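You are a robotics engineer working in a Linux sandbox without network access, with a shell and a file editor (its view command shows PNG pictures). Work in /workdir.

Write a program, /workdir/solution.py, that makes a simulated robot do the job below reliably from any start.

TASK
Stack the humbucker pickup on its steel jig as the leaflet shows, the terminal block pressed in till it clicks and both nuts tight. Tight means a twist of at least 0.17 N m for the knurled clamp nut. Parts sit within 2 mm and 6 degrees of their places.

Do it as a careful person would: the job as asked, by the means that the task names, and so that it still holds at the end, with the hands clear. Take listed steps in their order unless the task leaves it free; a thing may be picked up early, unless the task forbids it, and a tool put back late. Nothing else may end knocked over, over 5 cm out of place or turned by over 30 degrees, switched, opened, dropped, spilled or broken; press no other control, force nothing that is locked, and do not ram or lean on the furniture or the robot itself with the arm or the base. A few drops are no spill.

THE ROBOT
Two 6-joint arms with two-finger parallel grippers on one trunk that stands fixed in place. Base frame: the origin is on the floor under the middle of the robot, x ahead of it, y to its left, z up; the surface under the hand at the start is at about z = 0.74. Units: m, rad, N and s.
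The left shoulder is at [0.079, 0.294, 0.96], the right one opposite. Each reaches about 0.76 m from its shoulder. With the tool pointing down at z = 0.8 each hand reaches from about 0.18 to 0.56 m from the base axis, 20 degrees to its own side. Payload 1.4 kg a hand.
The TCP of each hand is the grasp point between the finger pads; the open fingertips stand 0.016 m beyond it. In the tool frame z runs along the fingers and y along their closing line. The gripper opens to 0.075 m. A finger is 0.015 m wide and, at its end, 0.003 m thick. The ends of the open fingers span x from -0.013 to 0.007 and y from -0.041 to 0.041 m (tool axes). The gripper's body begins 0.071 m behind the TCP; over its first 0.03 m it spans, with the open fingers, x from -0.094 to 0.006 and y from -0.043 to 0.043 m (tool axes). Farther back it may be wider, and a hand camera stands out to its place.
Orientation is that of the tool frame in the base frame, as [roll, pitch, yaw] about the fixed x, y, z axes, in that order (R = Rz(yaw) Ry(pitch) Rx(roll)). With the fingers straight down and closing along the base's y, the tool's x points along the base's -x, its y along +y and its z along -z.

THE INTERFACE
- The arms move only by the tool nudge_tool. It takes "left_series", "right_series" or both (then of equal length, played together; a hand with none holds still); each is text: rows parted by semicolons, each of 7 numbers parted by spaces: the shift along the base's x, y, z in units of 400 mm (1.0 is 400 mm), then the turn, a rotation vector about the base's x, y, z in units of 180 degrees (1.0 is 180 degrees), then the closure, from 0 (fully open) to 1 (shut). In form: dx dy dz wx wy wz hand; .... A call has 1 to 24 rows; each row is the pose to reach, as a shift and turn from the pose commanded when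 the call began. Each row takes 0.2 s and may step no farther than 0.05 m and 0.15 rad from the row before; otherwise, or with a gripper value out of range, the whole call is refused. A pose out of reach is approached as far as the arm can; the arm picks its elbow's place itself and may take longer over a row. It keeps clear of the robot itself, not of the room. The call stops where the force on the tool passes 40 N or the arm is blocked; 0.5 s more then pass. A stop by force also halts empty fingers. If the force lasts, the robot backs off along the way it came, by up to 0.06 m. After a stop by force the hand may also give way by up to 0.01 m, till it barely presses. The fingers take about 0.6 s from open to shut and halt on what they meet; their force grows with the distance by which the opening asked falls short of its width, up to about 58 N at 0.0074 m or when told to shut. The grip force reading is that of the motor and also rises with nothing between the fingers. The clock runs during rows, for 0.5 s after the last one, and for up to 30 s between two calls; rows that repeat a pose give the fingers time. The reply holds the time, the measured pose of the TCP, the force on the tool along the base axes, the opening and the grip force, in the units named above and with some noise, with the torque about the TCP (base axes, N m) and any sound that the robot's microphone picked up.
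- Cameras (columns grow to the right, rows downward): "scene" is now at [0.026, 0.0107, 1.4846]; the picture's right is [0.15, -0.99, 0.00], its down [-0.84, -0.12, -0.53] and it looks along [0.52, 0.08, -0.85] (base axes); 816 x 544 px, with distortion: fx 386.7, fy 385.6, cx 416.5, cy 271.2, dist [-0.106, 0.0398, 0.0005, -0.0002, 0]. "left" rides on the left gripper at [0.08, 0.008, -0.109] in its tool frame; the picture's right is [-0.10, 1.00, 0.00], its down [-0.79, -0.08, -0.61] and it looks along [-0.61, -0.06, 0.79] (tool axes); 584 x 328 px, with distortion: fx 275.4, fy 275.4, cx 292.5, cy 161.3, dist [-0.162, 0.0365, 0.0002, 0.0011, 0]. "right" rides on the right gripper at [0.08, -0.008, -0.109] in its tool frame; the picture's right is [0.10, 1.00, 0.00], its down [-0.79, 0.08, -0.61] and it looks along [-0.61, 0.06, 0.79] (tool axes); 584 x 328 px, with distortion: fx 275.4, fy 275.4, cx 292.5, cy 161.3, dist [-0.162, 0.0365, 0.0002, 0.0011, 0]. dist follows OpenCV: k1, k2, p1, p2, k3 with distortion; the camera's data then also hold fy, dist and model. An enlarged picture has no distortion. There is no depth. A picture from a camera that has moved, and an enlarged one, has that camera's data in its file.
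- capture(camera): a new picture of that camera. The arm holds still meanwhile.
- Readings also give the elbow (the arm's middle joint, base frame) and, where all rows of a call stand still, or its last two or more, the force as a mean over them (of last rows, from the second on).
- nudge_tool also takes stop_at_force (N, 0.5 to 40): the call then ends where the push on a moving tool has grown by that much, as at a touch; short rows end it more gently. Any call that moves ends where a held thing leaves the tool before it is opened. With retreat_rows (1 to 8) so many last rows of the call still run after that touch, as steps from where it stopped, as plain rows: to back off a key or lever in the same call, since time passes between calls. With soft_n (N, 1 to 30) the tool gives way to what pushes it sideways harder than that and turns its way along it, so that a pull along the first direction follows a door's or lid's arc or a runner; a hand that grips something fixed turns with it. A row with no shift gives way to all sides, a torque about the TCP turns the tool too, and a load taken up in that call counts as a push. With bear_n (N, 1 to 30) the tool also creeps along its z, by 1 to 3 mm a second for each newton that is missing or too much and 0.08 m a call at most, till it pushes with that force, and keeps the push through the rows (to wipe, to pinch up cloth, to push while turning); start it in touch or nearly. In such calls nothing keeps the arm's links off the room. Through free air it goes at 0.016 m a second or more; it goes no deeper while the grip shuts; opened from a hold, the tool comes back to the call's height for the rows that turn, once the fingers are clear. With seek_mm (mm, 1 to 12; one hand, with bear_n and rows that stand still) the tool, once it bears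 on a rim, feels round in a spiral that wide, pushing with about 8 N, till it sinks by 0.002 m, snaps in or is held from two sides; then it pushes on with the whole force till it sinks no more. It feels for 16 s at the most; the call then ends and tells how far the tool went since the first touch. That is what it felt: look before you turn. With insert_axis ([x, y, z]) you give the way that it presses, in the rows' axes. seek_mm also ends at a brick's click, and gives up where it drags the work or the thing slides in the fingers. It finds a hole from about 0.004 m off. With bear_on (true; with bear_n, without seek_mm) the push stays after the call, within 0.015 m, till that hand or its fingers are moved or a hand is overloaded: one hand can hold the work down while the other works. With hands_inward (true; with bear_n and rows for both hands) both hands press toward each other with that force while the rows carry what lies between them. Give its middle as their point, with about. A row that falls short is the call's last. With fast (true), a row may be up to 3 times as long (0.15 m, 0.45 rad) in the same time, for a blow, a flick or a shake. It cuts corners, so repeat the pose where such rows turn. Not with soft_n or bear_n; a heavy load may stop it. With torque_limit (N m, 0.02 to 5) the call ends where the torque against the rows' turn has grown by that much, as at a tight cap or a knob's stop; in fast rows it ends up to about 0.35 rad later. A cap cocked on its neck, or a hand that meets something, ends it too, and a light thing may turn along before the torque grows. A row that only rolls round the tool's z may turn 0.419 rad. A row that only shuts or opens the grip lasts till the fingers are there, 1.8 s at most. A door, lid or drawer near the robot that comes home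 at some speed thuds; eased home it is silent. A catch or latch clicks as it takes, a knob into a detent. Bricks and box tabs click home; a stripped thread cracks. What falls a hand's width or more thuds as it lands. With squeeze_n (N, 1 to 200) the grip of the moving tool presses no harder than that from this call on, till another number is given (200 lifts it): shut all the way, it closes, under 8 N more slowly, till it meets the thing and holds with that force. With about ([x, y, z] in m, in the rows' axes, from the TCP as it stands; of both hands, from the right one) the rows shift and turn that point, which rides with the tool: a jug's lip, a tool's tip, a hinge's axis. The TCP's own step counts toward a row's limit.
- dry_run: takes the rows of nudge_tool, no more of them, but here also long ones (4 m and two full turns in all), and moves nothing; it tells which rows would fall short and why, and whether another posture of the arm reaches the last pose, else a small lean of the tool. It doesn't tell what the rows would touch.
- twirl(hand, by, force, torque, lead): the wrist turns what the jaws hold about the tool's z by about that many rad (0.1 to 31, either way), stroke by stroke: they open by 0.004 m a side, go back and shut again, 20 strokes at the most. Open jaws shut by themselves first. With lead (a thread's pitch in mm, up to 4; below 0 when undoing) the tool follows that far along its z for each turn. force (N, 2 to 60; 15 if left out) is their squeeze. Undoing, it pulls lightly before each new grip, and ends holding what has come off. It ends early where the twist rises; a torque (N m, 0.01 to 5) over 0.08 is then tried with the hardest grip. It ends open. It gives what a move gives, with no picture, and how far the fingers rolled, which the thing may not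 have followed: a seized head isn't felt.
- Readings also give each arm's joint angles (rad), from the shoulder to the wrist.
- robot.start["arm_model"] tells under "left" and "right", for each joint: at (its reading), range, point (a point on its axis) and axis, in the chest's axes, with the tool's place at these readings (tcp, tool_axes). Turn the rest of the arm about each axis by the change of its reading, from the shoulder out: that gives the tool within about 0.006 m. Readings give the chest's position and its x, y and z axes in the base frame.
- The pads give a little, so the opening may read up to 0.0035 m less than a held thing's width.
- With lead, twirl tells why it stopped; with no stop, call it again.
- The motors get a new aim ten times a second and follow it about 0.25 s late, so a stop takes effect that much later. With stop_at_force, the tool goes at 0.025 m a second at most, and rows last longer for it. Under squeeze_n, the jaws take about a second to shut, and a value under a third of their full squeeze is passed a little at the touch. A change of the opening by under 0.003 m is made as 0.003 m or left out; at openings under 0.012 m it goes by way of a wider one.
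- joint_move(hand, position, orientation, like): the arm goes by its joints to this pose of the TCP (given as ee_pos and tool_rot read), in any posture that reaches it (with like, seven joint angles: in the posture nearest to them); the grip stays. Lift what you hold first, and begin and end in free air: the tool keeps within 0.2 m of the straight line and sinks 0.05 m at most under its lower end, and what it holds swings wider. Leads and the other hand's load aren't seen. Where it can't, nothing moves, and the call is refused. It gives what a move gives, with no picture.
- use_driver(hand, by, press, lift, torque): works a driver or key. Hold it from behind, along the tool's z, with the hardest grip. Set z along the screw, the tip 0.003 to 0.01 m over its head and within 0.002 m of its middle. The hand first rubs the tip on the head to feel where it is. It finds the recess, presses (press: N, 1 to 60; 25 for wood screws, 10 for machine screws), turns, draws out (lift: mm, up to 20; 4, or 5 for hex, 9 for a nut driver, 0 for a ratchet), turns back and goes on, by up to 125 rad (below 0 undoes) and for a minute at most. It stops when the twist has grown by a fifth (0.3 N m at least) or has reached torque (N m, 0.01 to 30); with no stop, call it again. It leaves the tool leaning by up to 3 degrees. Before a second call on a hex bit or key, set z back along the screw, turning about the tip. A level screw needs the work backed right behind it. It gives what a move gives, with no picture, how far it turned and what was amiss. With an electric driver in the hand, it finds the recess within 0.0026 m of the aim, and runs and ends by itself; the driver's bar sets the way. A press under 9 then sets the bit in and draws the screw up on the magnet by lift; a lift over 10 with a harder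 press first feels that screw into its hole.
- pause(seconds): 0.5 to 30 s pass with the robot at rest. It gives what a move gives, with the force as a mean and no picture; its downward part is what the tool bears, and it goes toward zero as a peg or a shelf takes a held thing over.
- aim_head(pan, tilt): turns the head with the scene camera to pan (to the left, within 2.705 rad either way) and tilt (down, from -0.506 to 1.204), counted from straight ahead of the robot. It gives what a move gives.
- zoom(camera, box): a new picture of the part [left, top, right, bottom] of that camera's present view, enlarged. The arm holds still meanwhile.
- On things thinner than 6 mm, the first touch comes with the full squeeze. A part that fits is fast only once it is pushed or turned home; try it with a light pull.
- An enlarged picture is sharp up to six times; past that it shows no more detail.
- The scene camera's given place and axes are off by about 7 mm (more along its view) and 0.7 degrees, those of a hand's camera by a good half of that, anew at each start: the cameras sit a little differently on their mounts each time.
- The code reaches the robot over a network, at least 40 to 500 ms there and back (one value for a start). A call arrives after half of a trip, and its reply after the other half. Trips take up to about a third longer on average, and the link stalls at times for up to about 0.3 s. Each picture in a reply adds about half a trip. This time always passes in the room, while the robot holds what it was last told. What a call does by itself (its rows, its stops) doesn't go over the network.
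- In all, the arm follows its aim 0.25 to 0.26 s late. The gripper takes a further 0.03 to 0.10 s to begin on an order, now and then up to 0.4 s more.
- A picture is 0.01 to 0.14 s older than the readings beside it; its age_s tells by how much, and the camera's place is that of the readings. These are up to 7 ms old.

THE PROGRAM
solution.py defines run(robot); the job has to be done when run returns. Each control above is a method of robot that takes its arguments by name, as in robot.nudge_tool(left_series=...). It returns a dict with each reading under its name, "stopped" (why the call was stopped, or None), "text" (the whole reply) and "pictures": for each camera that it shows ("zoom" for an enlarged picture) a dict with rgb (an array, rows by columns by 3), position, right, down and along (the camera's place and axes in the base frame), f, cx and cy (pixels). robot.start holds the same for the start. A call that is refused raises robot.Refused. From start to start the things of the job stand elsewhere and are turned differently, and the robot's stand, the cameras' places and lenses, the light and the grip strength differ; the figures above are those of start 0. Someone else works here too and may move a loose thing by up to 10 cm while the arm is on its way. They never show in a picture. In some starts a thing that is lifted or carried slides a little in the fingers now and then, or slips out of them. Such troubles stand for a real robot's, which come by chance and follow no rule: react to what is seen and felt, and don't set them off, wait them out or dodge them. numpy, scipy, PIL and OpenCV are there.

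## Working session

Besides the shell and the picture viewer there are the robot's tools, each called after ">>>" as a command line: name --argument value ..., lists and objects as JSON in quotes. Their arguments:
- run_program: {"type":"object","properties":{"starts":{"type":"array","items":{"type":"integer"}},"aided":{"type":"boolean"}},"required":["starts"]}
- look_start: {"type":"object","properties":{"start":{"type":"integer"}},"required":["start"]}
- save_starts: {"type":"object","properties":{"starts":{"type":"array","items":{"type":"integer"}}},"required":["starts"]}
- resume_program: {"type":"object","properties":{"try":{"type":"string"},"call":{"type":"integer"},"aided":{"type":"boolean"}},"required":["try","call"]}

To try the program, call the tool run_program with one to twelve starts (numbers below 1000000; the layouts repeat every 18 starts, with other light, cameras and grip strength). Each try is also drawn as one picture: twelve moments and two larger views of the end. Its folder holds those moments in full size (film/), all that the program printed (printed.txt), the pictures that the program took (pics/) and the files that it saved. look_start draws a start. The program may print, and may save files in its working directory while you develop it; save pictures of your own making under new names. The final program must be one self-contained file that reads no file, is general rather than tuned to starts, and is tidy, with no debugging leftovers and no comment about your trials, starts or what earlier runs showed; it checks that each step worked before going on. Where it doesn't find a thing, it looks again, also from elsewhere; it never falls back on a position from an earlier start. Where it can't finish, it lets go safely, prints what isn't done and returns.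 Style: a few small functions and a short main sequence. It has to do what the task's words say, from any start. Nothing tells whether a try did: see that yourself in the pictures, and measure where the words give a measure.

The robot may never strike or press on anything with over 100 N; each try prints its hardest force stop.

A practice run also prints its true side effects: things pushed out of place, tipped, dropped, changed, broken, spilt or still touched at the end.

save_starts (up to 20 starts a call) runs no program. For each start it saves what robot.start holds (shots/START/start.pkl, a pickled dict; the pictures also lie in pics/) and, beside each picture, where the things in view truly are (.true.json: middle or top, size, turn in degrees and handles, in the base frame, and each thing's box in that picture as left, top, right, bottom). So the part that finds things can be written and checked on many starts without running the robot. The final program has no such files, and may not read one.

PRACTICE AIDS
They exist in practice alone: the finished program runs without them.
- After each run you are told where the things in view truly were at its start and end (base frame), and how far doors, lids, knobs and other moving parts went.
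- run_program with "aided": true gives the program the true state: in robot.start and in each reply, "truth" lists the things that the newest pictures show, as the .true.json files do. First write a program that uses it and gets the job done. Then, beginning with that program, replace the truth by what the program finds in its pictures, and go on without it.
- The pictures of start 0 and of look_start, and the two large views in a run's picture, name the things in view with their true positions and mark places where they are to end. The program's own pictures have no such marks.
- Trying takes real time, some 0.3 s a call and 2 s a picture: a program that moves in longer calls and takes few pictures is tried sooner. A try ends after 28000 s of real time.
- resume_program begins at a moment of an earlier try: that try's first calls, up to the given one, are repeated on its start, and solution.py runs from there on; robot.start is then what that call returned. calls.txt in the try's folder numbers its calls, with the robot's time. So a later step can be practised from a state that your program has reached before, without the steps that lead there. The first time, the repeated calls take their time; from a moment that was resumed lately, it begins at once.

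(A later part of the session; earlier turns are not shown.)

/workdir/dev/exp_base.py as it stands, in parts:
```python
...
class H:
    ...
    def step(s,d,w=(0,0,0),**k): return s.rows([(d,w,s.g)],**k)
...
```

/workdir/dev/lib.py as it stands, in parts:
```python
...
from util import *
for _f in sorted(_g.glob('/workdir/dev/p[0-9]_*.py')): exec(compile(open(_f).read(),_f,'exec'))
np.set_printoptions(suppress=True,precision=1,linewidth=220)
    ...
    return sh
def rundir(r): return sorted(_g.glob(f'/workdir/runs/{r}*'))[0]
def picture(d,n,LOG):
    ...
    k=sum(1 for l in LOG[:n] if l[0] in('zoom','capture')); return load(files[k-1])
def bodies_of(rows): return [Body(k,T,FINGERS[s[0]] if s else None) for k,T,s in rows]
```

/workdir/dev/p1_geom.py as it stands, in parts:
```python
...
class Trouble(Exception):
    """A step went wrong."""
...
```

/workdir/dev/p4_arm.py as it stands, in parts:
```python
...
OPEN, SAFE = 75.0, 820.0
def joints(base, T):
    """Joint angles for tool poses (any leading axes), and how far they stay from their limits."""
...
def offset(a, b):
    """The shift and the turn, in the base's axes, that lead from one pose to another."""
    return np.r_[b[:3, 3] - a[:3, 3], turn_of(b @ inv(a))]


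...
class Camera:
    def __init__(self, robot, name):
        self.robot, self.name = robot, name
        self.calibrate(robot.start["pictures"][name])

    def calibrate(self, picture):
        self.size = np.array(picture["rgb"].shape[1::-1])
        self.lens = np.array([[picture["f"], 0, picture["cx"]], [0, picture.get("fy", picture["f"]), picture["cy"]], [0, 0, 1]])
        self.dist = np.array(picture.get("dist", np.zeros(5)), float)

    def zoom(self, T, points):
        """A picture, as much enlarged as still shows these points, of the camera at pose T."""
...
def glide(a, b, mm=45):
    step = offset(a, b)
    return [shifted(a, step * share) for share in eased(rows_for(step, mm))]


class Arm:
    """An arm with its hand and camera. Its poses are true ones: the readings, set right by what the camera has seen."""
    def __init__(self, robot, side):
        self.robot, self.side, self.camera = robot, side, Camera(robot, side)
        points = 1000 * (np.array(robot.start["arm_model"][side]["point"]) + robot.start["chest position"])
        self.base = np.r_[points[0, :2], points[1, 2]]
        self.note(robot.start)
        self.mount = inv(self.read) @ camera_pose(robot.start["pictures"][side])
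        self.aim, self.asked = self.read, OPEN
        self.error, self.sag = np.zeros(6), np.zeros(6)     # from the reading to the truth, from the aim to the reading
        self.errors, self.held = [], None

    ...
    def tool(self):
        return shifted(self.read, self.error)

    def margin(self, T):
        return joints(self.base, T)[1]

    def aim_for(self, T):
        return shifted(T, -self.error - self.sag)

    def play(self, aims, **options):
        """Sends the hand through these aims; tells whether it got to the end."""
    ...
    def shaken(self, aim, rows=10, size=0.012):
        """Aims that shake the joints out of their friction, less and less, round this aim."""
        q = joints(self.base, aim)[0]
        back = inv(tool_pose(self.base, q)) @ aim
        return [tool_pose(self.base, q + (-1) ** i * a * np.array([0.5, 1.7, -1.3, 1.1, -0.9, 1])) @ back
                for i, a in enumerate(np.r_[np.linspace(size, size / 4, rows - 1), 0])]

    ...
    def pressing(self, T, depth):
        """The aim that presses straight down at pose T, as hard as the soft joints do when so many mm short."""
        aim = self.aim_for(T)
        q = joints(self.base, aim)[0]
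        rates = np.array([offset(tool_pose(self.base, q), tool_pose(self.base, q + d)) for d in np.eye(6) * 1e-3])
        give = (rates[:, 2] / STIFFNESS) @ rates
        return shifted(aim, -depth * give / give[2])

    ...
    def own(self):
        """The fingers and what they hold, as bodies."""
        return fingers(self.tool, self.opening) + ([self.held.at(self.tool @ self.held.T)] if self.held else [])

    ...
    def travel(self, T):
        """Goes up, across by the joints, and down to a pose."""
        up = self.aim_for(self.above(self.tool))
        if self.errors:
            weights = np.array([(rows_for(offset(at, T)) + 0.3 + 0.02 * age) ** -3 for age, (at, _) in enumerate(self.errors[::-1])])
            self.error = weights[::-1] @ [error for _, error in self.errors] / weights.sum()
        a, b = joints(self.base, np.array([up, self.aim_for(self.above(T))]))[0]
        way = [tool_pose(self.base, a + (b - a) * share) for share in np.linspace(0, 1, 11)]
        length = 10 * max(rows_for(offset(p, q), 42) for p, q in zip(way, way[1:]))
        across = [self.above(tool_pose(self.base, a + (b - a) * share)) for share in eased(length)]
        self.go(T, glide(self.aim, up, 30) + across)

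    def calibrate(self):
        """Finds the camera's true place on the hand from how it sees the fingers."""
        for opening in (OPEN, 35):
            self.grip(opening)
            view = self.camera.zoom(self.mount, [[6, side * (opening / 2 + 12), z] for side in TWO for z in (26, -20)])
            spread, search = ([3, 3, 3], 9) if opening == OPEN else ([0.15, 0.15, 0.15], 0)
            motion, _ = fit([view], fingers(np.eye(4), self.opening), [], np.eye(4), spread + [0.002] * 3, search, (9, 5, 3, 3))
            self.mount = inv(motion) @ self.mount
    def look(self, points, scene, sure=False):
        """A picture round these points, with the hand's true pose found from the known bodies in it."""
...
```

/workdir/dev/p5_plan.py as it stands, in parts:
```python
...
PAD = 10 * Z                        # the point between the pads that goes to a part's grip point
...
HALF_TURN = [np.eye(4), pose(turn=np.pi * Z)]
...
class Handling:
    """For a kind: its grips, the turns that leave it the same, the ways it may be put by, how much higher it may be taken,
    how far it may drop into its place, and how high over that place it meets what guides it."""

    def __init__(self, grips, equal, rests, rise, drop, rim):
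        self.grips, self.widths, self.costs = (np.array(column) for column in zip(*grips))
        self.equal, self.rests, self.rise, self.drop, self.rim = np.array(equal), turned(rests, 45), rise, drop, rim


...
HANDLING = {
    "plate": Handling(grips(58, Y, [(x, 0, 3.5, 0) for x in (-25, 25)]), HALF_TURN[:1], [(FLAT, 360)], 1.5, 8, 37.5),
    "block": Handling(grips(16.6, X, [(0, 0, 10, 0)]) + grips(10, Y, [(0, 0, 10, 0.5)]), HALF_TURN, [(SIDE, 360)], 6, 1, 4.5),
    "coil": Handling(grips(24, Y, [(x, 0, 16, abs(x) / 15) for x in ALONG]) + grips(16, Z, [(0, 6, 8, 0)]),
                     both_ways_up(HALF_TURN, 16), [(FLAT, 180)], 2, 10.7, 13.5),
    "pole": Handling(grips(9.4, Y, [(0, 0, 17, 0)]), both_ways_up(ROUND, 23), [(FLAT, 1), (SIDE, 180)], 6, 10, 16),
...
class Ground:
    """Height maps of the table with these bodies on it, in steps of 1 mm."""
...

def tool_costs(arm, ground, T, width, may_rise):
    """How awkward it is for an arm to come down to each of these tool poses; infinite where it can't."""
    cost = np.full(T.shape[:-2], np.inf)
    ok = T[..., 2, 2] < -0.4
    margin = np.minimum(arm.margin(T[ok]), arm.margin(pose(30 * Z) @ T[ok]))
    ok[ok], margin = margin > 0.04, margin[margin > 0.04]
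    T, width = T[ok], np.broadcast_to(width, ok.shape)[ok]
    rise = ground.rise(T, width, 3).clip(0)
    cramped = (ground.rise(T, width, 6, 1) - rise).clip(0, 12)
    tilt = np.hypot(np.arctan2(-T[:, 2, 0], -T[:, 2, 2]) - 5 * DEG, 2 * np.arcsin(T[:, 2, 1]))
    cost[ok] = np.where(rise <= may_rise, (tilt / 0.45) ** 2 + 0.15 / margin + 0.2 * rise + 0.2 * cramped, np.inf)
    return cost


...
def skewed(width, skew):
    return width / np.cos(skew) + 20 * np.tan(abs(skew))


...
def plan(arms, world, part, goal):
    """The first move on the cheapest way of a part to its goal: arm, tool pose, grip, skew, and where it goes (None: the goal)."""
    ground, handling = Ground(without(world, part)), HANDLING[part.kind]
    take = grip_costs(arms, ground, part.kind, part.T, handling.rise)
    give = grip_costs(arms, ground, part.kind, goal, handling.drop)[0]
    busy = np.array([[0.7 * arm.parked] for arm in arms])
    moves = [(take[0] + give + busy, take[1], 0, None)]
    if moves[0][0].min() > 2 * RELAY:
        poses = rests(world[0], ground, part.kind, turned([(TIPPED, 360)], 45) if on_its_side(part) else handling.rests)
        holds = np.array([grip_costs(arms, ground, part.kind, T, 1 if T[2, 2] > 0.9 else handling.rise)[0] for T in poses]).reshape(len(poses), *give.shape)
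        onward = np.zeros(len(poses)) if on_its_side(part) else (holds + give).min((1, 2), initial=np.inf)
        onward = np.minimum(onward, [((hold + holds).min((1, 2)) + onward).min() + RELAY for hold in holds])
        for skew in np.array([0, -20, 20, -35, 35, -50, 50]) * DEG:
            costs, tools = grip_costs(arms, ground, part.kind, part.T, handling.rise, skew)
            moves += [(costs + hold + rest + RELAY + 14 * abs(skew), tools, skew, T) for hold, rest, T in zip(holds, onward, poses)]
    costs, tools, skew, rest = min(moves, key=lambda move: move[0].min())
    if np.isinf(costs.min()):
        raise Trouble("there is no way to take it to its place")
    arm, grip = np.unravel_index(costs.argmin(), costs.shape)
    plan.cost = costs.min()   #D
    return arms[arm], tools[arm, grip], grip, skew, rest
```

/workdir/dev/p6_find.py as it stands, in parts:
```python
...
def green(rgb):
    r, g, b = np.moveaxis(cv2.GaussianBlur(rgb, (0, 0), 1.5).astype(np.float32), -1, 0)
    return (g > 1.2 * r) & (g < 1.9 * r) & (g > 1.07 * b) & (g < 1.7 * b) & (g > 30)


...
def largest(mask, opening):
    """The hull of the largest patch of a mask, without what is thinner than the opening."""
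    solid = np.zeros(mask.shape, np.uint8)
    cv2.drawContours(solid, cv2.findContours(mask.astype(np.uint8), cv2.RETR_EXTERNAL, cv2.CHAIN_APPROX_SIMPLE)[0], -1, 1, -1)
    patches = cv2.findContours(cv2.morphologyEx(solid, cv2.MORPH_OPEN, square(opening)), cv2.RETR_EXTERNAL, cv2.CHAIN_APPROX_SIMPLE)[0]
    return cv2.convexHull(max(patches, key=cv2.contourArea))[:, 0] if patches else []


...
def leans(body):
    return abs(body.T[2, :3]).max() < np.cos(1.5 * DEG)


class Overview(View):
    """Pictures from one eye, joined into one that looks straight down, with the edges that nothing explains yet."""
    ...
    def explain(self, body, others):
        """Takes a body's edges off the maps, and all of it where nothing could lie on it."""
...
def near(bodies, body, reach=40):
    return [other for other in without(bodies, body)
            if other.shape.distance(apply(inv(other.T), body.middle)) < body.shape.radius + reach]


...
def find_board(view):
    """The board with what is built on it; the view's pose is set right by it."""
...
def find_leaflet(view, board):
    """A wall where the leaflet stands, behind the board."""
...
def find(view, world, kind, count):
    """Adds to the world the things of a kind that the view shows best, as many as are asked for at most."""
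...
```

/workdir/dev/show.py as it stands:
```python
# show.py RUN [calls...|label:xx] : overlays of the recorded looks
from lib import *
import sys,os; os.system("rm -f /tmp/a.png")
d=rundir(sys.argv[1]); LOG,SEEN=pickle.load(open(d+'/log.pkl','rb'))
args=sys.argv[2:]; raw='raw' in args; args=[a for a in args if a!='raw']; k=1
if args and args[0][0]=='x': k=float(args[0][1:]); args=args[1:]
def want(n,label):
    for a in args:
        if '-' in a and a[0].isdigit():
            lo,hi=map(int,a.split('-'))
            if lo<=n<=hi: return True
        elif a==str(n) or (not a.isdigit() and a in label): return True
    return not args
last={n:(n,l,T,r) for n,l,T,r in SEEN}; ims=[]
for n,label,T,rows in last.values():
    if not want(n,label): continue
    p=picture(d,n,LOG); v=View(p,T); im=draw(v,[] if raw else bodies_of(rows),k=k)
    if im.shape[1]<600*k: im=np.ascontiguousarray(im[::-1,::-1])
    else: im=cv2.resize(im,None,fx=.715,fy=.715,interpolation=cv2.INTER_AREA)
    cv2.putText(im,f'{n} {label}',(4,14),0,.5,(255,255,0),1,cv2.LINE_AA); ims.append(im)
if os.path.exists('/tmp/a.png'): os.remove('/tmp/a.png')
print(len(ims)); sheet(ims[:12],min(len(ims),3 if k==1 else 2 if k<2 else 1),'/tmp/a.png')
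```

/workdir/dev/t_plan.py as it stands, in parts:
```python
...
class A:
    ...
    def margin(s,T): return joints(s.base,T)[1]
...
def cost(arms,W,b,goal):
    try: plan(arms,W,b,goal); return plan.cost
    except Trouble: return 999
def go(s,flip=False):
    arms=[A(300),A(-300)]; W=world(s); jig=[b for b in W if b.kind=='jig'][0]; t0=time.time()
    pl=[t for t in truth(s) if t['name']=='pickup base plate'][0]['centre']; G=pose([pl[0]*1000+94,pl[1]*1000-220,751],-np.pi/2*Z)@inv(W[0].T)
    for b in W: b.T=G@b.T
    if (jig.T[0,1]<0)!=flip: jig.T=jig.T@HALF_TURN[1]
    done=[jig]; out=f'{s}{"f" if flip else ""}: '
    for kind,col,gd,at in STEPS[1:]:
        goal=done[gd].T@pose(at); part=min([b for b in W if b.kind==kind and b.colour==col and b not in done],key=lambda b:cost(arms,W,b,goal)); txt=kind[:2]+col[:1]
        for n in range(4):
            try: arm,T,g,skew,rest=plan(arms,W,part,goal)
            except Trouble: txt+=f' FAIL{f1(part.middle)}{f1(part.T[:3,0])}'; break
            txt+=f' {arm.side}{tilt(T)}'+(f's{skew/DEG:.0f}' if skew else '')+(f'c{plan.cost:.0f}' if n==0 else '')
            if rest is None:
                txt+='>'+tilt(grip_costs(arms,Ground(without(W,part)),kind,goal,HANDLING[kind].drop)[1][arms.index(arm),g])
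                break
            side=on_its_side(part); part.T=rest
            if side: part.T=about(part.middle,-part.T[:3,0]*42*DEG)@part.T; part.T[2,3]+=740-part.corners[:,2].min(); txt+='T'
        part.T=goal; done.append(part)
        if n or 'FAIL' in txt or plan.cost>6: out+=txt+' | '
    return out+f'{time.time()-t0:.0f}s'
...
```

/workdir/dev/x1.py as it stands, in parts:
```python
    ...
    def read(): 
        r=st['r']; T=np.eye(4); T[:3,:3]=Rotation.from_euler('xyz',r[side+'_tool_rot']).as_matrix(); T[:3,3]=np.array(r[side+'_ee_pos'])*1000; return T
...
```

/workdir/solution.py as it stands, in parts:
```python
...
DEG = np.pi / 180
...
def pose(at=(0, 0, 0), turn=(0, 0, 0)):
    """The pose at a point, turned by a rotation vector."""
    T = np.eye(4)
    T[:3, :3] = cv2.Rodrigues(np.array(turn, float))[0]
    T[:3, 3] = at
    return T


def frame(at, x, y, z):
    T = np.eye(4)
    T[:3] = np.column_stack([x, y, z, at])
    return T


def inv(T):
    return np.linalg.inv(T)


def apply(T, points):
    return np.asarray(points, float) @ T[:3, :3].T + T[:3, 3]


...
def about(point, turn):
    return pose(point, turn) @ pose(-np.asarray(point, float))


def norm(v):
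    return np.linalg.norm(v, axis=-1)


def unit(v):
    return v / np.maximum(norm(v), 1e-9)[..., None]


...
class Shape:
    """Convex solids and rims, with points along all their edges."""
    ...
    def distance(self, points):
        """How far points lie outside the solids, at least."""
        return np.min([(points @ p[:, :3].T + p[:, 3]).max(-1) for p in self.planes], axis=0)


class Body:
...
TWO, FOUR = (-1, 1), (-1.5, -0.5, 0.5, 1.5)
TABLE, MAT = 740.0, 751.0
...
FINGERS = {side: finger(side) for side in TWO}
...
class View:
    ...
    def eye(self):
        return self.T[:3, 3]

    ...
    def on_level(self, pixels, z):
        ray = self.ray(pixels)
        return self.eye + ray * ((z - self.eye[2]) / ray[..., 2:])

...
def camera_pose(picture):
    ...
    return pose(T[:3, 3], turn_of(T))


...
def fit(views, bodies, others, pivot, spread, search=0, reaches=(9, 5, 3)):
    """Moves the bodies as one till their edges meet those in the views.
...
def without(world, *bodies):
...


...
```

```bash
cd /workdir/dev; export OMP_NUM_THREADS=1 OPENBLAS_NUM_THREADS=1
cat > p7_hand.py <<'E'


# ---------------------------------------------------------------- taking, putting down and fitting parts

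def around(point, reach):
    return point + reach * np.array([[i, j, 0] for i in TWO for j in TWO])


def upward(T):
    """The way up that stays between the fingers, for each mm of height."""
    way = Z - T[2, 1] * T[:3, 1]
    return way / way[2]


def wide_look(arm, point, scene, reach=75):
    """A picture round a point that shows enough of the scene to tell where the hand is."""
    distances = sorted(body.shape.distance(apply(inv(body.T), point)) for body in scene if body.kind != "board")
    view = arm.look(around(point, max(reach, distances[2] + 45)), scene)
    if view.share < 0.3:
        shot(view, scene + arm.own(), "lost")   #D
        raise Trouble("the hand's camera doesn't show what it should")
    return view


def refit(view, bodies, others, shift=2.0, search=3):
    """Moves bodies as one over their support till they meet the picture; tells how well they do."""
    first = bodies[0]
    lift, lean = (0.5, 0.02) if abs(first.T[2, :3]).max() < 0.9999 else (0.05, 2e-4)
    motion, share = fit([view], bodies, others, pose(first.middle), [shift, shift, lift, lean, lean, shift / first.shape.radius], search)
    for body in bodies:
        body.T = motion @ body.T
    return share


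def widest_gap(ground, T, width):
    rise = ground.rise(T, width, 3).clip(0)
    return max(gap for gap in (3, 5, 7) if ground.rise(T, width, gap) <= rise + 0.5)


def pick(arm, world, part, T, grip, skew):
    """Takes a part with the tool at about pose T, after a good look at it."""
    handling, others = HANDLING[part.kind], without(world, part)
    ground, width, on_part = Ground(others), skewed(handling.widths[grip], skew), inv(part.T) @ T
    up, rise, gap = upward(T), (ground.rise(T, width, 3) - 1.5).clip(0), widest_gap(ground, T, width)
    hover = max(part.top[2] + 18 - apply(T, PAD)[2], rise + 15)
    arm.asked = min(OPEN, width + 2 * gap)
    arm.travel(pose(hover * up) @ T)
    view = wide_look(arm, part.middle, others, part.shape.radius + 45)
    for attempt in range(5):
        was = part.T   #D
        share = refit(view, [part], others + arm.own(), *((1, 1) if attempt else (3, 6)))
        goal = pose(rise * up) @ part.T @ on_part
        miss = offset(goal, arm.tool)
        shot(view, world + arm.own(), "pick"); say(f" pick {view.share:.2f} {share:.2f} part {f6(offset(was, part.T))} err {f6(arm.error)} miss {f6(miss)}")   #D
        if share < 0.3:
            raise Trouble("it is not where it was")
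        if attempt and abs(miss[:3] @ goal[:3, 1]) < gap - 1 and norm(miss[:3] - miss[:3] @ goal[:3, 1] * goal[:3, 1]) < 1.5 + attempt / 2:
            break
        above = arm.aim_for(pose(hover * up) @ goal) if miss[2] > 4 else arm.aim
        arm.go(goal, glide(arm.aim, above, 15), 8)
        view = arm.look(around(part.middle, part.shape.radius + 30), others, True)
    else:
        raise Trouble("the fingers don't get round it")
    held = inv(arm.tool) @ part.T @ on_part
    pad, across = apply(held, PAD), pose(turn=-skew * Z)[:3, :3] @ goal[:3, 1] @ arm.tool[:3, :3]
    squared = pose(-pad[1] * Y) @ about(pad, Rotation.align_vectors([Y], [across])[0].as_rotvec())
    arm.held, arm.width = part.at(squared @ inv(arm.tool) @ part.T), handling.widths[grip]
    arm.grip(0, squeeze_n=200)
    say(f" closed {arm.opening:.1f} of {arm.width} force {arm.reply[arm.side + '_grasp_force']} moved {f6(offset(goal, arm.tool))}")   #D
    check_grip(arm)
    arm.play(glide(arm.aim, pose(hover * up) @ arm.aim, 10))
    check_grip(arm)


def check_grip(arm):
    if not -4.5 < arm.opening - arm.width < 2:
        arm.held = None
        raise Trouble("it is not in the grip as it should be")


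def check_hold(arm, view, others, slide=0.5):
    """Measures how the part sits between the fingers, where it may have slid down or swung."""
    check_grip(arm)
    *hand, held = arm.own()
    pad, across = apply(arm.tool, PAD), arm.tool[:3, 1]
    up = unit(upward(arm.tool))
    pivot, best = frame(pad, np.cross(across, up), across, up), (0, np.eye(4))
    for swing, down, spread in [(0, 0, slide)] + [(swing * DEG, down, 3) for down in (0, 5) for swing in (0, -12, 12, -25, 25)]:
        start = pose(-down * up) @ about(pad, swing * across)
        motion, share = fit([view], [held.at(start @ held.T)], hand + others, pivot, [0.5, 0.3, spread, 0.005, 0.02 + 0.02 * spread, 0.005], 1 + spread)
        if share > best[0] + 0.05:
            best = share, motion @ start
        if best[0] > 0.6:
            break
    say(f"  hold {best[0]:.2f} {f6(offset(pivot, best[1] @ pivot))} tries {swing / DEG, down, spread}")   #D
    if best[0] < 0.25:
        shot(view, others + arm.own(), "badhold")   #D
        raise Trouble("it doesn't sit in the grip as it should")
    arm.held.T = inv(arm.tool) @ best[1] @ held.T


def turn_to_suit(arm, ground, goal):
    """Takes the held part as the one among its equal turns that is handiest to bring to the goal."""
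    handling = HANDLING[arm.held.kind]
    costs = tool_costs(arm, ground, goal @ handling.equal @ inv(arm.held.T), arm.width, handling.drop + 6, 0)
    if np.isinf(costs.min()):
        raise Trouble("it can't be put there in this grip")
    arm.held.T = arm.held.T @ inv(handling.equal[costs.argmin()])


def let_go(arm, ground):
    """Opens the fingers as far as there is room and draws them off; returns the pose that the part had."""
    T = arm.tool @ arm.held.T
    arm.grip(arm.width + 2 * widest_gap(ground, arm.tool, arm.width))
    arm.held = None
    arm.play(glide(arm.aim, arm.aim_for(pose(28 * upward(arm.tool)) @ arm.tool), 8))
    return T


def put_by(arm, others, rest):
    """Puts the held part down at a rest; returns the pose that it got."""
    ground = Ground(others)
    turn_to_suit(arm, ground, rest)
    arm.travel(pose(20 * Z) @ rest @ inv(arm.held.T))
    view = wide_look(arm, rest[:3, 3], others)
    check_hold(arm, view, others)
    shot(view, others + arm.own(), "rest")   #D
    T = rest @ inv(arm.held.T)
    T = pose((ground.rise(T, arm.width, 3) - 2).clip(0) * Z) @ T
    arm.go(pose(2 * Z) @ T, mm=8)
    arm.play(arm.shaken(arm.pressing(T, 2), 6, 0.008))
    say(f" rest {view.share:.2f} err {f6(arm.error)} miss {f6(offset(rest, arm.tool @ arm.held.T))}")   #D
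    return let_go(arm, ground)


def stirred(arm, T, depth, size, rows=7):
    """Aims that press down at pose T while they cross it in all directions."""
    aim, middle, long = arm.pressing(T, depth), apply(T @ arm.held.T, arm.held.shape.middle), arm.held.shape.radius > 30
    return [pose(size * share * np.array([np.cos(2.7 * i + size), np.sin(2.7 * i + size), 0]))
            @ about(middle, long * size * share * 0.006 * np.sin(1.9 * i) * Z) @ aim
            for i, share in enumerate(np.r_[np.ones(rows - 3), 0.7, 0.5, 0])]


def engage(arm, others, stack, guide, at):
    """Brings the held part onto the posts, pins or hole that guide it."""
    handling, bias = HANDLING[arm.held.kind], np.zeros(3)

    def rim(height=0):
        return pose(bias) @ guide.T @ pose(at + (handling.rim + height) * Z)

    def miss():
        return offset(rim(), arm.tool @ arm.held.T)

    def close_look():
        view = arm.look(around(rim()[:3, 3], arm.held.shape.radius + 14), others, True)
        check_hold(arm, view, others, 0.2)
        shot(view, others + arm.own(), "close"); say(f" close {view.share:.2f} err {f6(arm.error)} miss {f6(miss())}")   #D
        return view

    turn_to_suit(arm, Ground(others), rim(-handling.rim))
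    arm.travel(rim(16) @ inv(arm.held.T))
    view = wide_look(arm, rim(-handling.rim)[:3, 3], others, 100)
    was = guide.T   #D
    share = refit(view, stack, without(others, *stack) + arm.own())
    if share < 0.3:
        raise Trouble("the jig is not where it was")
    check_hold(arm, view, others, 1.5)
    shot(view, others + arm.own(), "wide"); say(f" wide {view.share:.2f} {share:.2f} stack {f6(offset(was, guide.T))} err {f6(arm.error)} miss {f6(miss())}")   #D
    for attempt in range(6):
        for _ in range(3):
            arm.go(rim(5) @ inv(arm.held.T), mm=8)
            close_look()
            if norm(miss()[:2]) < 1.5 + attempt and norm(miss()[3:]) < 1.2 * DEG:
                break
        T = rim() @ inv(arm.held.T)
        down = [arm.pressing(pose(z * Z) @ T, depth) for z, depth in zip(np.linspace(4, 0, 4), np.linspace(1, 4.5, 4))]
        for size in (2, 3.5, 5)[:2 + (attempt > 0)]:
            arm.play(down + stirred(arm, T, handling.load, size))
            down = []
            say(f" stir {size} miss {f6(miss())}")   #D
            if miss()[2] < -2.5:
                return
        view = close_look()
        if miss()[2] < -2.5:
            return
        ray = view.eye - rim()[:3, 3]
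        bias += (ray / ray[2] * miss()[2] * [1, 1, 0]).clip(-3, 3) * 0.7 + miss()[2] * Z
    raise Trouble("it doesn't go in")


def lower(arm, ground, goal):
    """Slides the held part down its guide, as far as the fingers can follow."""
    now = arm.tool @ arm.held.T
    T = pose((now - goal)[:3, 3] * [1, 1, 0]) @ goal @ inv(arm.held.T)
    low = (ground.rise(T, arm.width, 3) - 1).clip(0)
    heights = np.r_[np.arange(now[2, 3] - goal[2, 3], low, -2.5), low]
    arm.play([aim for z in heights for aim in stirred(arm, pose(z * Z) @ T, 3, 1, 4)[:1]][:-1] + arm.shaken(arm.pressing(pose(low * Z) @ T, 3), 8))
    say(f" lowered to {low:.1f} miss {f6(offset(goal, arm.tool @ arm.held.T))}")   #D


def height_of(arm, part, others):
    """How far a part stands above its place; its pose is set right."""
    view = arm.look(around(part.middle, part.shape.radius + 35), others)
    pivot = pose(part.middle)
    fits = [(fit([view], [part.at(pose(z * Z) @ part.T)], others + arm.own(), pivot, [0.4, 0.4, 1.5, 0.02, 0.02, 0.02], 0), z) for z in (0, 2.5, 5, 8, 11)]
    (motion, share), z = max(fits, key=lambda found: found[0][1] - 0.005 * found[1])
    seen = motion @ pose(z * Z) @ part.T
    shot(view, others + [part.at(seen)] + arm.own(), "placed"); say(f" placed {view.share:.2f} {share:.2f} off {f6(offset(part.T, seen))}", 1)   #D
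    if share < 0.3:
        raise Trouble("it is not to be seen in its place")
    height = seen[2, 3] - part.T[2, 3]
    part.T = pose((seen - part.T)[:3, 3] * [1, 1, 0]) @ about(part.middle, offset(part.T, seen)[5] * Z) @ part.T
    return height


def press_home(arm, ground, goal):
    """Pushes the held block down, harder and harder, till it clicks."""
    T = pose(((arm.tool @ arm.held.T) - goal)[:3, 3] * [1, 1, 0]) @ goal @ inv(arm.held.T)
    last = 8
    for depth in range(16, 81, 8):
        arm.play([arm.pressing(T, d) for d in np.linspace(last, depth, 4)])
        last = depth
        say(f" press {depth} miss {f6(offset(goal, arm.tool @ arm.held.T))} F {arm.reply[arm.side + '_contact_force']}")   #D
        if "click" in arm.reply["text"]:
            break
    arm.play([arm.pressing(T, d) for d in np.linspace(last, 2, 8)])
E
cat > p8_job.py <<'E'


# ---------------------------------------------------------------- the job

class Bench:
    """The robot and what it knows of the table: what is fixed, the jig with its stack, and the loose parts."""

    def __init__(self, robot):
        self.robot, self.camera = robot, Camera(robot, "scene")
        self.arms = [Arm(robot, side) for side in ("left", "right")]
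        self.fixed, self.stack, self.loose = [], [], []
        self.eye = camera_pose(robot.aim_head(pan=0.1, tilt=0.98)["pictures"]["scene"])

    @property
    def world(self):
        return self.fixed + self.stack + self.loose

    def overview(self):
        """The table round the green mat, as the head sees it with the arms out of the way."""
        for arm in self.arms:
            arm.park()
        whole = self.camera.zoom(self.eye, [[x, y, MAT] for x in (300, 750) for y in (-450, 700)])
        patch = largest(green(whole.rgb), 3)
        if not len(patch):
            raise Trouble("the board is not to be seen")
        corners = whole.on_level(patch, MAT)
        middle = (corners.min(0) + corners.max(0)) / 2 - 15 * X
        return Overview([self.camera.zoom(self.eye, around(middle + [x, y, 0], 165)) for x in (-130, 130) for y in (-295, 0, 295)], middle)

    def survey(self):
        """Finds everything anew."""
        view = self.overview()
        world = find_board(view)
        if not world:
            raise Trouble("the board is not to be seen")
        world += find_leaflet(view, world[0])
        for body in world:
            view.explain(body, [])
        self.fixed, self.loose = world[:], []
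        self.find_stack(view, world)
        for kind in LOOKS:
            missing = sum(step[0] == kind for step in STEPS[len(self.stack):])
            self.loose += find(view, world, kind, missing) if missing else []
        say("survey " + " ".join(f"{b.kind[:2]}{b.colour[:1]}{b.score:.2f}" for b in self.loose), 1); keep(view, self.world)   #D

    def find_stack(self, view, world):
        """Finds the jig and moves what is stacked along with it; a bare jig is taken so that the plate's tab comes to the front."""
        if not find(view, world, "jig", 1):
            raise Trouble("the jig is not to be seen")
        jig = world.pop()
        stack = self.stack or [jig]
        ways = [[body.at(jig.T @ turn @ inv(stack[0].T) @ body.T) for body in stack] for turn in HALF_TURN]
        self.stack = max(ways, key=lambda way: refit(view, way, world, 1, 0) if way[1:] else way[0].T[0, 1])
        world += self.stack
        for body in self.stack[1:]:
            view.explain(body, near(world, body))

    def get_bearings(self):
        """Lets each arm find out where its camera and its hand truly are."""
        for arm in self.arms:
            way = unit((self.fixed[0].middle - arm.base) * [1, 1, 0])
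            spot = (arm.base + 360 * way) * [1, 1, 0] + 880 * Z
            self.turn_to(arm)
            arm.travel(pose(spot, np.arctan2(way[1], way[0]) * Z) @ pose(turn=175 * DEG * Y))
            arm.calibrate()
            view = arm.look(around(spot + 110 * way - 130 * Z, 300), self.world)
            shot(view, self.world + arm.own(), "bearings"); say(f"bearings {arm.side} {view.share:.2f} {f6(arm.error)}", 1)   #D

    def turn_to(self, arm):
        for other in without(self.arms, arm):
            other.park()

    def advance(self):
        """Moves a part for the next step: to its place, or to where it can be taken better."""
        kind, colour, guide, at = STEPS[len(self.stack)]
        guide = self.stack[guide]
        parts = [part for part in self.loose if (part.kind, part.colour) == (kind, colour)]
        if not parts:
            raise Trouble("it is not to be seen")
        _, part, arm, T, grip, skew, rest = min((plan(self.arms, self.world, part, guide.T @ pose(at)) for part in parts), key=lambda move: move[0])
        say(f"{len(self.stack)} {kind} {colour} at {f1(part.middle)} {arm.side} cost {_:.0f} tilt {np.arctan2(-T[2, 0], -T[2, 2]) / DEG:.0f} skew {skew / DEG:.0f} rest {rest is not None and f1(rest[:3, 3])}", 1)   #D
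        if np.isinf(_):
            raise Trouble("there is no way to take it to its place")
        self.turn_to(arm)
        pick(arm, self.world, part, T, grip, skew)
        others = without(self.world, part)
        if rest is not None:
            part.T = put_by(arm, others, rest)
            part.T = pose((part.T - rest)[:3, 3] * [1, 1, 0]) @ rest
            if leans(part):
                self.survey()
            return
        engage(arm, others, self.stack, guide, at)
        ground, goal = Ground(others), guide.T @ pose(at)
        {"block": press_home, "nut": screw_down}.get(kind, lower)(arm, ground, goal)
        let_go(arm, ground)
        part.T = goal
        height_of(arm, part, others)
        self.loose.remove(part)
        self.stack.append(part)


def screw_down(arm, ground, goal):
    raise SystemExit


def run(robot):
    robot = Tap(robot)   #D
    bench = restore(robot) or Bench(robot)
    try:
        if not bench.stack:
            bench.survey()
            bench.get_bearings()
        while len(bench.stack) < min(STOP, len(STEPS)):
            checkpoint(bench)   #D
            bench.advance()
        checkpoint(bench)   #D
    except Trouble as trouble:
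        say(f"TROUBLE {trouble}", 1)
    finally:
        save()
E
cat > dbg.py <<'E'


# ---------------------------------------------------------------- development only
import pickle, os, base64, zlib, time
np.set_printoptions(suppress=True, precision=1, linewidth=220)
LOG, CALLS, SAID, STATES, KEPT, NOW = [], [0], [], {}, [], [0]
STOP, RESUME = %STOP%, %RESUME%
def f1(v): return "[" + " ".join(f"{x:.1f}" for x in v) + "]"
def f6(v): return f1(v[:3]) + f1(np.asarray(v[3:]) / DEG)
def say(text, loud=0):
    SAID.append(f"{CALLS[0]} {text}")
    if loud: print(SAID[-1] + (f" t{NOW[0]:.0f}" if text[0] != " " else ""))
class Tap:
    def __init__(self, robot): self.robot, self.start, self.Refused = robot, robot.start, robot.Refused
    def __getattr__(self, name):
        def call(**k):
            r = getattr(self.robot, name)(**k); CALLS[0] += 1; NOW[0] = r.get("t", NOW[0])
            LOG.append((name, k, {**r, "pictures": {c: {a: b for a, b in p.items() if a != "rgb"} for c, p in r.get("pictures", {}).items()}}))
            extra = [l for l in r["text"].split("\n") if l and not l.startswith(("left_", "right_", "chest", "head", "t:"))]
            if r.get("stopped") or any(w in r.get("text", "").lower() for w in ("sound", "heard", "click", "thud", "crack")):
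                say(f"  ! {r.get('stopped')} {extra}", 1)
            return r
        return call
SEEN = []
def rows_of(bodies): return [(b.kind, b.T.copy(), b.shape.solids if b.kind == "leaflet" else [k for k, v in FINGERS.items() if v is b.shape], b.colour) for b in bodies]
def bodies_of(rows): return [Body(k, T, Shape(s, step=20) if k == "leaflet" else FINGERS[s[0]] if s else None, c) for k, T, s, c in rows]
def shot(view, bodies, label=""): SEEN.append((CALLS[0], label, view.T.copy(), rows_of(bodies)))
def keep(view, bodies): KEPT.append((CALLS[0], cv2.imencode(".jpg", view.rgb)[1], view.f, view.centre, view.T, rows_of(bodies)))
def fields(thing): return {k: v for k, v in vars(thing).items() if k not in ("robot", "camera", "reply", "arms", "fixed", "stack", "loose", "held")}
def checkpoint(bench):
    STATES[CALLS[0]] = pickle.dumps((CALLS[0], fields(bench), fields(bench.camera), [rows_of(b) for b in (bench.fixed, bench.stack, bench.loose)],
                                     [(fields(a), fields(a.camera), rows_of([a.held] if a.held else [])) for a in bench.arms]))
    say(f"checkpoint {len(bench.stack)}")
def restore(robot):
    if not RESUME: return None
    def made(cls, d): thing = cls.__new__(cls); vars(thing).update(d, robot=robot); return thing
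    states = pickle.loads(zlib.decompress(base64.b64decode(RESUME)))
    CALLS[0], d, cam, groups, arms = pickle.loads(states[0]); LOG.extend([("old", {}, {})] * CALLS[0])
    bench = made(Bench, d); bench.camera = made(Camera, cam); bench.fixed, bench.stack, bench.loose = map(bodies_of, groups); bench.arms = []
    for d, cam, held in arms:
        arm = made(Arm, d); arm.camera, arm.held = made(Camera, cam), (bodies_of(held) + [None])[0]; bench.arms.append(arm)
    return bench
def save():
    pickle.dump((LOG, SEEN, STATES, KEPT), open("log.pkl", "wb")); open("said.txt", "w").write("\n".join(SAID) + "\n")
E
cat > build.py <<'E'
# build.py [final] [stop=N] [from=RUN:CALL] [extra pieces...]
import sys,pickle,glob,base64,zlib,re
args=sys.argv[1:]; opt=dict(a.split('=') for a in args if '=' in a); extra=[a for a in args if '=' not in a and a!='final']
src=''.join(open(f).read() for f in sorted(glob.glob('/workdir/dev/p[0-9]_*.py')))
if 'final' in args:
    src=''.join(l for l in src.splitlines(True) if not l.rstrip().endswith('#D'))
else:
    resume=''
    if 'from' in opt:
        r,n=opt['from'].split(':'); S=pickle.load(open(sorted(glob.glob(f'/workdir/runs/{r}*'))[0]+'/log.pkl','rb'))[2]
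        resume=base64.b64encode(zlib.compress(pickle.dumps([S[int(n)]]))).decode()
    src+=open('/workdir/dev/dbg.py').read().replace('%STOP%',opt.get('stop','99')).replace('%RESUME%',repr(resume))
    src+=''.join(open(f'/workdir/dev/{p}.py').read() for p in extra)
compile(src,'s','exec'); open('/workdir/solution.py','w').write(src); print(len(src.split('\n')),'lines')
E
python - <<'E'
s=open('p5_plan.py').read()
s=s.replace('''def tool_costs(arm, ground, T, width, may_rise):''','''def tool_costs(arm, ground, T, width, may_rise, spare=0.04):''')
s=s.replace('''    ok[ok], margin = margin > 0.04, margin[margin > 0.04]''','''    ok[ok], margin = margin > spare, margin[margin > spare]''')
s=s.replace('''    """The first move on the cheapest way of a part to its goal: arm, tool pose, grip, skew, and where it goes (None: the goal)."""''','''    """The cheapest way of a part to its goal: cost, part, and the first move's arm, tool pose, grip, skew and rest (None: the goal)."""''')
s=s.replace('''    if np.isinf(costs.min()):
        raise Trouble("there is no way to take it to its place")
''','').replace('''    plan.cost = costs.min()   #D
    return arms[arm],''','''    return costs.min(), part, arms[arm],''')
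s=s.replace('''how far it may drop into its place, and how high over that place it meets what guides it."""''','''how far it may drop into its place, and how high over that place it meets what guides it."""
    load = 9''')
open('p5_plan.py','w').write(s)
s=open('t_plan.py').read()
s=s.replace('''    try: plan(arms,W,b,goal); return plan.cost
    except Trouble: return 999''','''    return plan(arms,W,b,goal)[0]''').replace('''            try: arm,T,g,skew,rest=plan(arms,W,part,goal)
            except Trouble: txt''','''            plan.cost,_,arm,T,g,skew,rest=plan(arms,W,part,goal)
            if np.isinf(plan.cost): txt''')
open('t_plan.py','w').write(s)
s=open('p4_arm.py').read()
s=s.replace("        self.errors, self.held = [], None","        self.errors, self.held, self.width, self.parked = [], None, 0, False")
s=s.replace('''        self.go(T, glide(self.aim, up, 30) + across)
''','''        self.go(T, glide(self.aim, up, 30) + across)
        self.parked = False

    def park(self):
        if not self.parked:
            side = np.sign(self.base[1])
            self.travel(pose([170, 500 * side, 1000], side * Z) @ pose(turn=np.pi * Y))
            self.parked = True
''')
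s=s.replace('''        return joints(self.base, T)[1]
''','''        return joints(self.base + self.error[:3], T)[1]
''')
open('p4_arm.py','w').write(s)
s=open('lib.py').read()
s=s[:s.index('def bodies_of')]+'''def bodies_of(rows): return [Body(k, T, Shape(s, step=20) if k == "leaflet" else FINGERS[s[0]] if s else None, c) for k, T, s, c in rows]
def say(*a): print(a[0])
def shot(*a): pass
'''
open('lib.py','w').write(s)
s=open('show.py').read()
s=s.replace("LOG,SEEN=pickle.load(open(d+'/log.pkl','rb'))","LOG,SEEN,STATES,KEPT=pickle.load(open(d+'/log.pkl','rb'))")
open('show.py','w').write(s)
E
python build.py stop=16; python -m pyflakes ../solution.py 2>/dev/null | head; head -c 1500 ../runs/004_start0/calls.txt; ls ../runs/016*/pics | head -5
```

```text
1337 lines
1 3.5 s nudge_tool
2 4.7 s aim_head
3 4.9 s capture
4 5.3 s zoom
5 5.6 s zoom
6 6.0 s zoom
7 6.3 s zoom
8 6.6 s zoom
9 7.0 s zoom
../runs/016_start0/pics:
000_left.json
000_left.png
000_right.json
000_right.png
```

```bash
cd /workdir/dev; python - <<'E'
s=open('p8_job.py').read()
s=s.replace('''        self.eye = camera_pose(robot.aim_head(pan=0.1, tilt=0.98)["pictures"]["scene"])''','''        robot.aim_head(pan=0.1, tilt=0.98)
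        self.eye = camera_pose(robot.capture(camera="scene")["pictures"]["scene"])''')
open('p8_job.py','w').write(s)
E
python build.py stop=16
```

```text
1338 lines
```

>>> run_program --starts '[0,2]'

```text
start 0: the program ran to its end; ended at 214 s after 79 calls; force stops 0; side effects: none; picture: runs/017_start0/film.png
truly, at the start (base frame, m): potting jig middle [0.475, 0.05, 0.776], turned -90.0 degrees; pickup base plate middle [0.426, 0.27, 0.768], turned -90.0 degrees; pickup coil middle [0.604, 0.295, 0.759], turned -3.0 degrees; pole piece middle [0.495, 0.189, 0.762], turned 76.0 degrees; pole piece middle [0.405, 0.042, 0.762], turned -178.0 degrees; pole piece middle [0.497, -0.184, 0.762], turned -171.0 degrees; pole piece middle [0.514, -0.275, 0.751], turned 46.0 degrees; pickup coil middle [0.525, 0.29, 0.759], turned -93.0 degrees; pole piece middle [0.405, -0.011, 0.762], turned 153.0 degrees; pole piece middle [0.407, -0.068, 0.762], turned -48.0 degrees; pole piece middle [0.383, -0.16, 0.745], turned 91.0 degrees; pole piece middle [0.501, -0.075, 0.762], turned 122.0 degrees; pickup cover middle [0.555, -0.16, 0.761], turned -93.0 degrees; clamp sleeve middle [0.64, 0.158, 0.761], turned -34.0 degrees; clamp sleeve middle [0.59, 0.086, 0.761], turned -22.0 degrees; knurled clamp nut middle [0.552, 0.207, 0.757], turned 102.0 degrees
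truly, at the end (base frame, m): potting jig middle [0.475, 0.05, 0.776], turned -90.0 degrees; pickup base plate middle [0.465, 0.051, 0.773], turned -90.0 degrees; pickup coil middle [0.604, 0.295, 0.759], turned -3.0 degrees; pole piece middle [0.495, 0.189, 0.762], turned 76.0 degrees; pole piece middle [0.405, 0.042, 0.762], turned -178.0 degrees; pole piece middle [0.497, -0.184, 0.762], turned -171.0 degrees; pole piece middle [0.514, -0.275, 0.751], turned 46.0 degrees; pickup coil middle [0.525, 0.29, 0.759], turned -93.0 degrees; pole piece middle [0.405, -0.011, 0.762], turned 153.0 degrees; pole piece middle [0.407, -0.068, 0.762], turned -48.0 degrees; pole piece middle [0.383, -0.16, 0.745], turned 91.0 degrees; pole piece middle [0.501, -0.075, 0.762], turned 122.0 degrees; pickup cover middle [0.555, -0.16, 0.761], turned -93.0 degrees; clamp sleeve middle [0.64, 0.158, 0.761], turned -34.0 degrees; clamp sleeve middle [0.59, 0.086, 0.761], turned -22.0 degrees; knurled clamp nut middle [0.552, 0.207, 0.757], turned 102.0 degrees
13 survey pl0.77 co0.92 cob0.69 coc0.48 bl0.53 nu0.91 nu0.91 sl0.82 sl0.55 pob0.78 pob0.74 pob0.70 pos0.68 pob0.58 pos0.54 pos0.48 pos0.46 t17
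20 bearings left 0.83 [1.9 1.2 1.2][-0.2 -1.9 0.5] t51
29 bearings right 0.74 [4.5 -7.7 -0.0][-2.7 -0.1 4.1] t74
29 1 plate  at [428.7 272.6 767.7] left cost 3 tilt -0 skew 0 rest False t74
48  placed 0.68 0.88 off [-0.8 1.0 1.7][-0.6 0.6 -0.3]
48 2 block  at [632.2 249.2 756.0] left cost 17 tilt 30 skew 0 rest [350.9 -61.0 745.0] t126
62 2 block  at [348.7 -58.5 745.0] right cost 8 tilt -40 skew 0 rest False t161
79 TROUBLE the fingers don't get round it t213

start 2: the program ran to its end; ended at 232 s after 86 calls; force stops 0; side effects: none; picture: runs/017_start2/film.png
truly, at the start (base frame, m): potting jig middle [0.435, 0.023, 0.775], turned 179.0 degrees; pickup base plate middle [0.426, 0.27, 0.768], turned -90.0 degrees; pickup coil middle [0.618, 0.302, 0.759], turned 112.0 degrees; pole piece middle [0.424, 0.145, 0.762], turned 72.0 degrees; pole piece middle [0.465, 0.108, 0.762], turned -110.0 degrees; pole piece middle [0.473, -0.252, 0.762], turned 134.0 degrees; pole piece middle [0.51, -0.258, 0.762], turned 114.0 degrees; pickup coil middle [0.513, 0.327, 0.759], turned -57.0 degrees; pole piece middle [0.387, -0.12, 0.751], turned 81.0 degrees; pole piece middle [0.628, -0.187, 0.762], turned -100.0 degrees; pole piece middle [0.494, -0.11, 0.762], turned 64.0 degrees; pole piece middle [0.405, -0.276, 0.751], turned 77.0 degrees; pickup cover middle [0.555, -0.16, 0.761], turned -93.0 degrees; clamp sleeve middle [0.607, 0.048, 0.761], turned -125.0 degrees; clamp sleeve middle [0.633, -0.149, 0.761], turned 128.0 degrees; knurled clamp nut middle [0.632, 0.125, 0.757], turned 102.0 degrees
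truly, at the end (base frame, m): potting jig middle [0.435, 0.023, 0.775], turned 179.0 degrees; pickup base plate middle [0.434, 0.013, 0.772], turned -1.0 degrees; pickup coil middle [0.618, 0.302, 0.759], turned 112.0 degrees; pole piece middle [0.424, 0.145, 0.762], turned 72.0 degrees; pole piece middle [0.465, 0.108, 0.762], turned -110.0 degrees; pole piece middle [0.473, -0.252, 0.762], turned 134.0 degrees; pole piece middle [0.51, -0.258, 0.762], turned 114.0 degrees; pickup coil middle [0.513, 0.327, 0.759], turned -57.0 degrees; pole piece middle [0.387, -0.12, 0.751], turned 81.0 degrees; pole piece middle [0.628, -0.187, 0.762], turned -100.0 degrees; pole piece middle [0.494, -0.11, 0.762], turned 64.0 degrees; pole piece middle [0.405, -0.276, 0.751], turned 77.0 degrees; pickup cover middle [0.555, -0.16, 0.761], turned -93.0 degrees; clamp sleeve middle [0.607, 0.048, 0.761], turned -125.0 degrees; clamp sleeve middle [0.633, -0.149, 0.761], turned 128.0 degrees; knurled clamp nut middle [0.632, 0.125, 0.757], turned 102.0 degrees
13 survey pl0.76 co0.95 cob0.66 coc0.46 bl0.52 nu0.91 nu0.91 sl0.84 sl0.65 pob0.80 pob0.73 pos0.72 pos0.72 pob0.68 pob0.59 pos0.55 pos0.43 t17
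20 bearings left 0.85 [-5.1 9.0 0.2][-1.2 -0.3 4.2] t54
29 bearings right 0.80 [-2.4 -0.1 -3.6][-2.3 -0.0 1.0] t75
29 1 plate  at [422.0 277.6 767.6] left cost 3 tilt 0 skew 0 rest False t75
55  placed 0.79 0.88 off [-0.4 0.2 -0.7][-0.0 1.3 0.3]
55 2 block  at [570.9 2.8 756.0] right cost 17 tilt 30 skew 0 rest [301.0 161.6 745.0] t142
78 2 block  at [302.3 168.0 745.0] left cost 8 tilt -40 skew 0 rest False t204
86 TROUBLE it is not where it was t231
```

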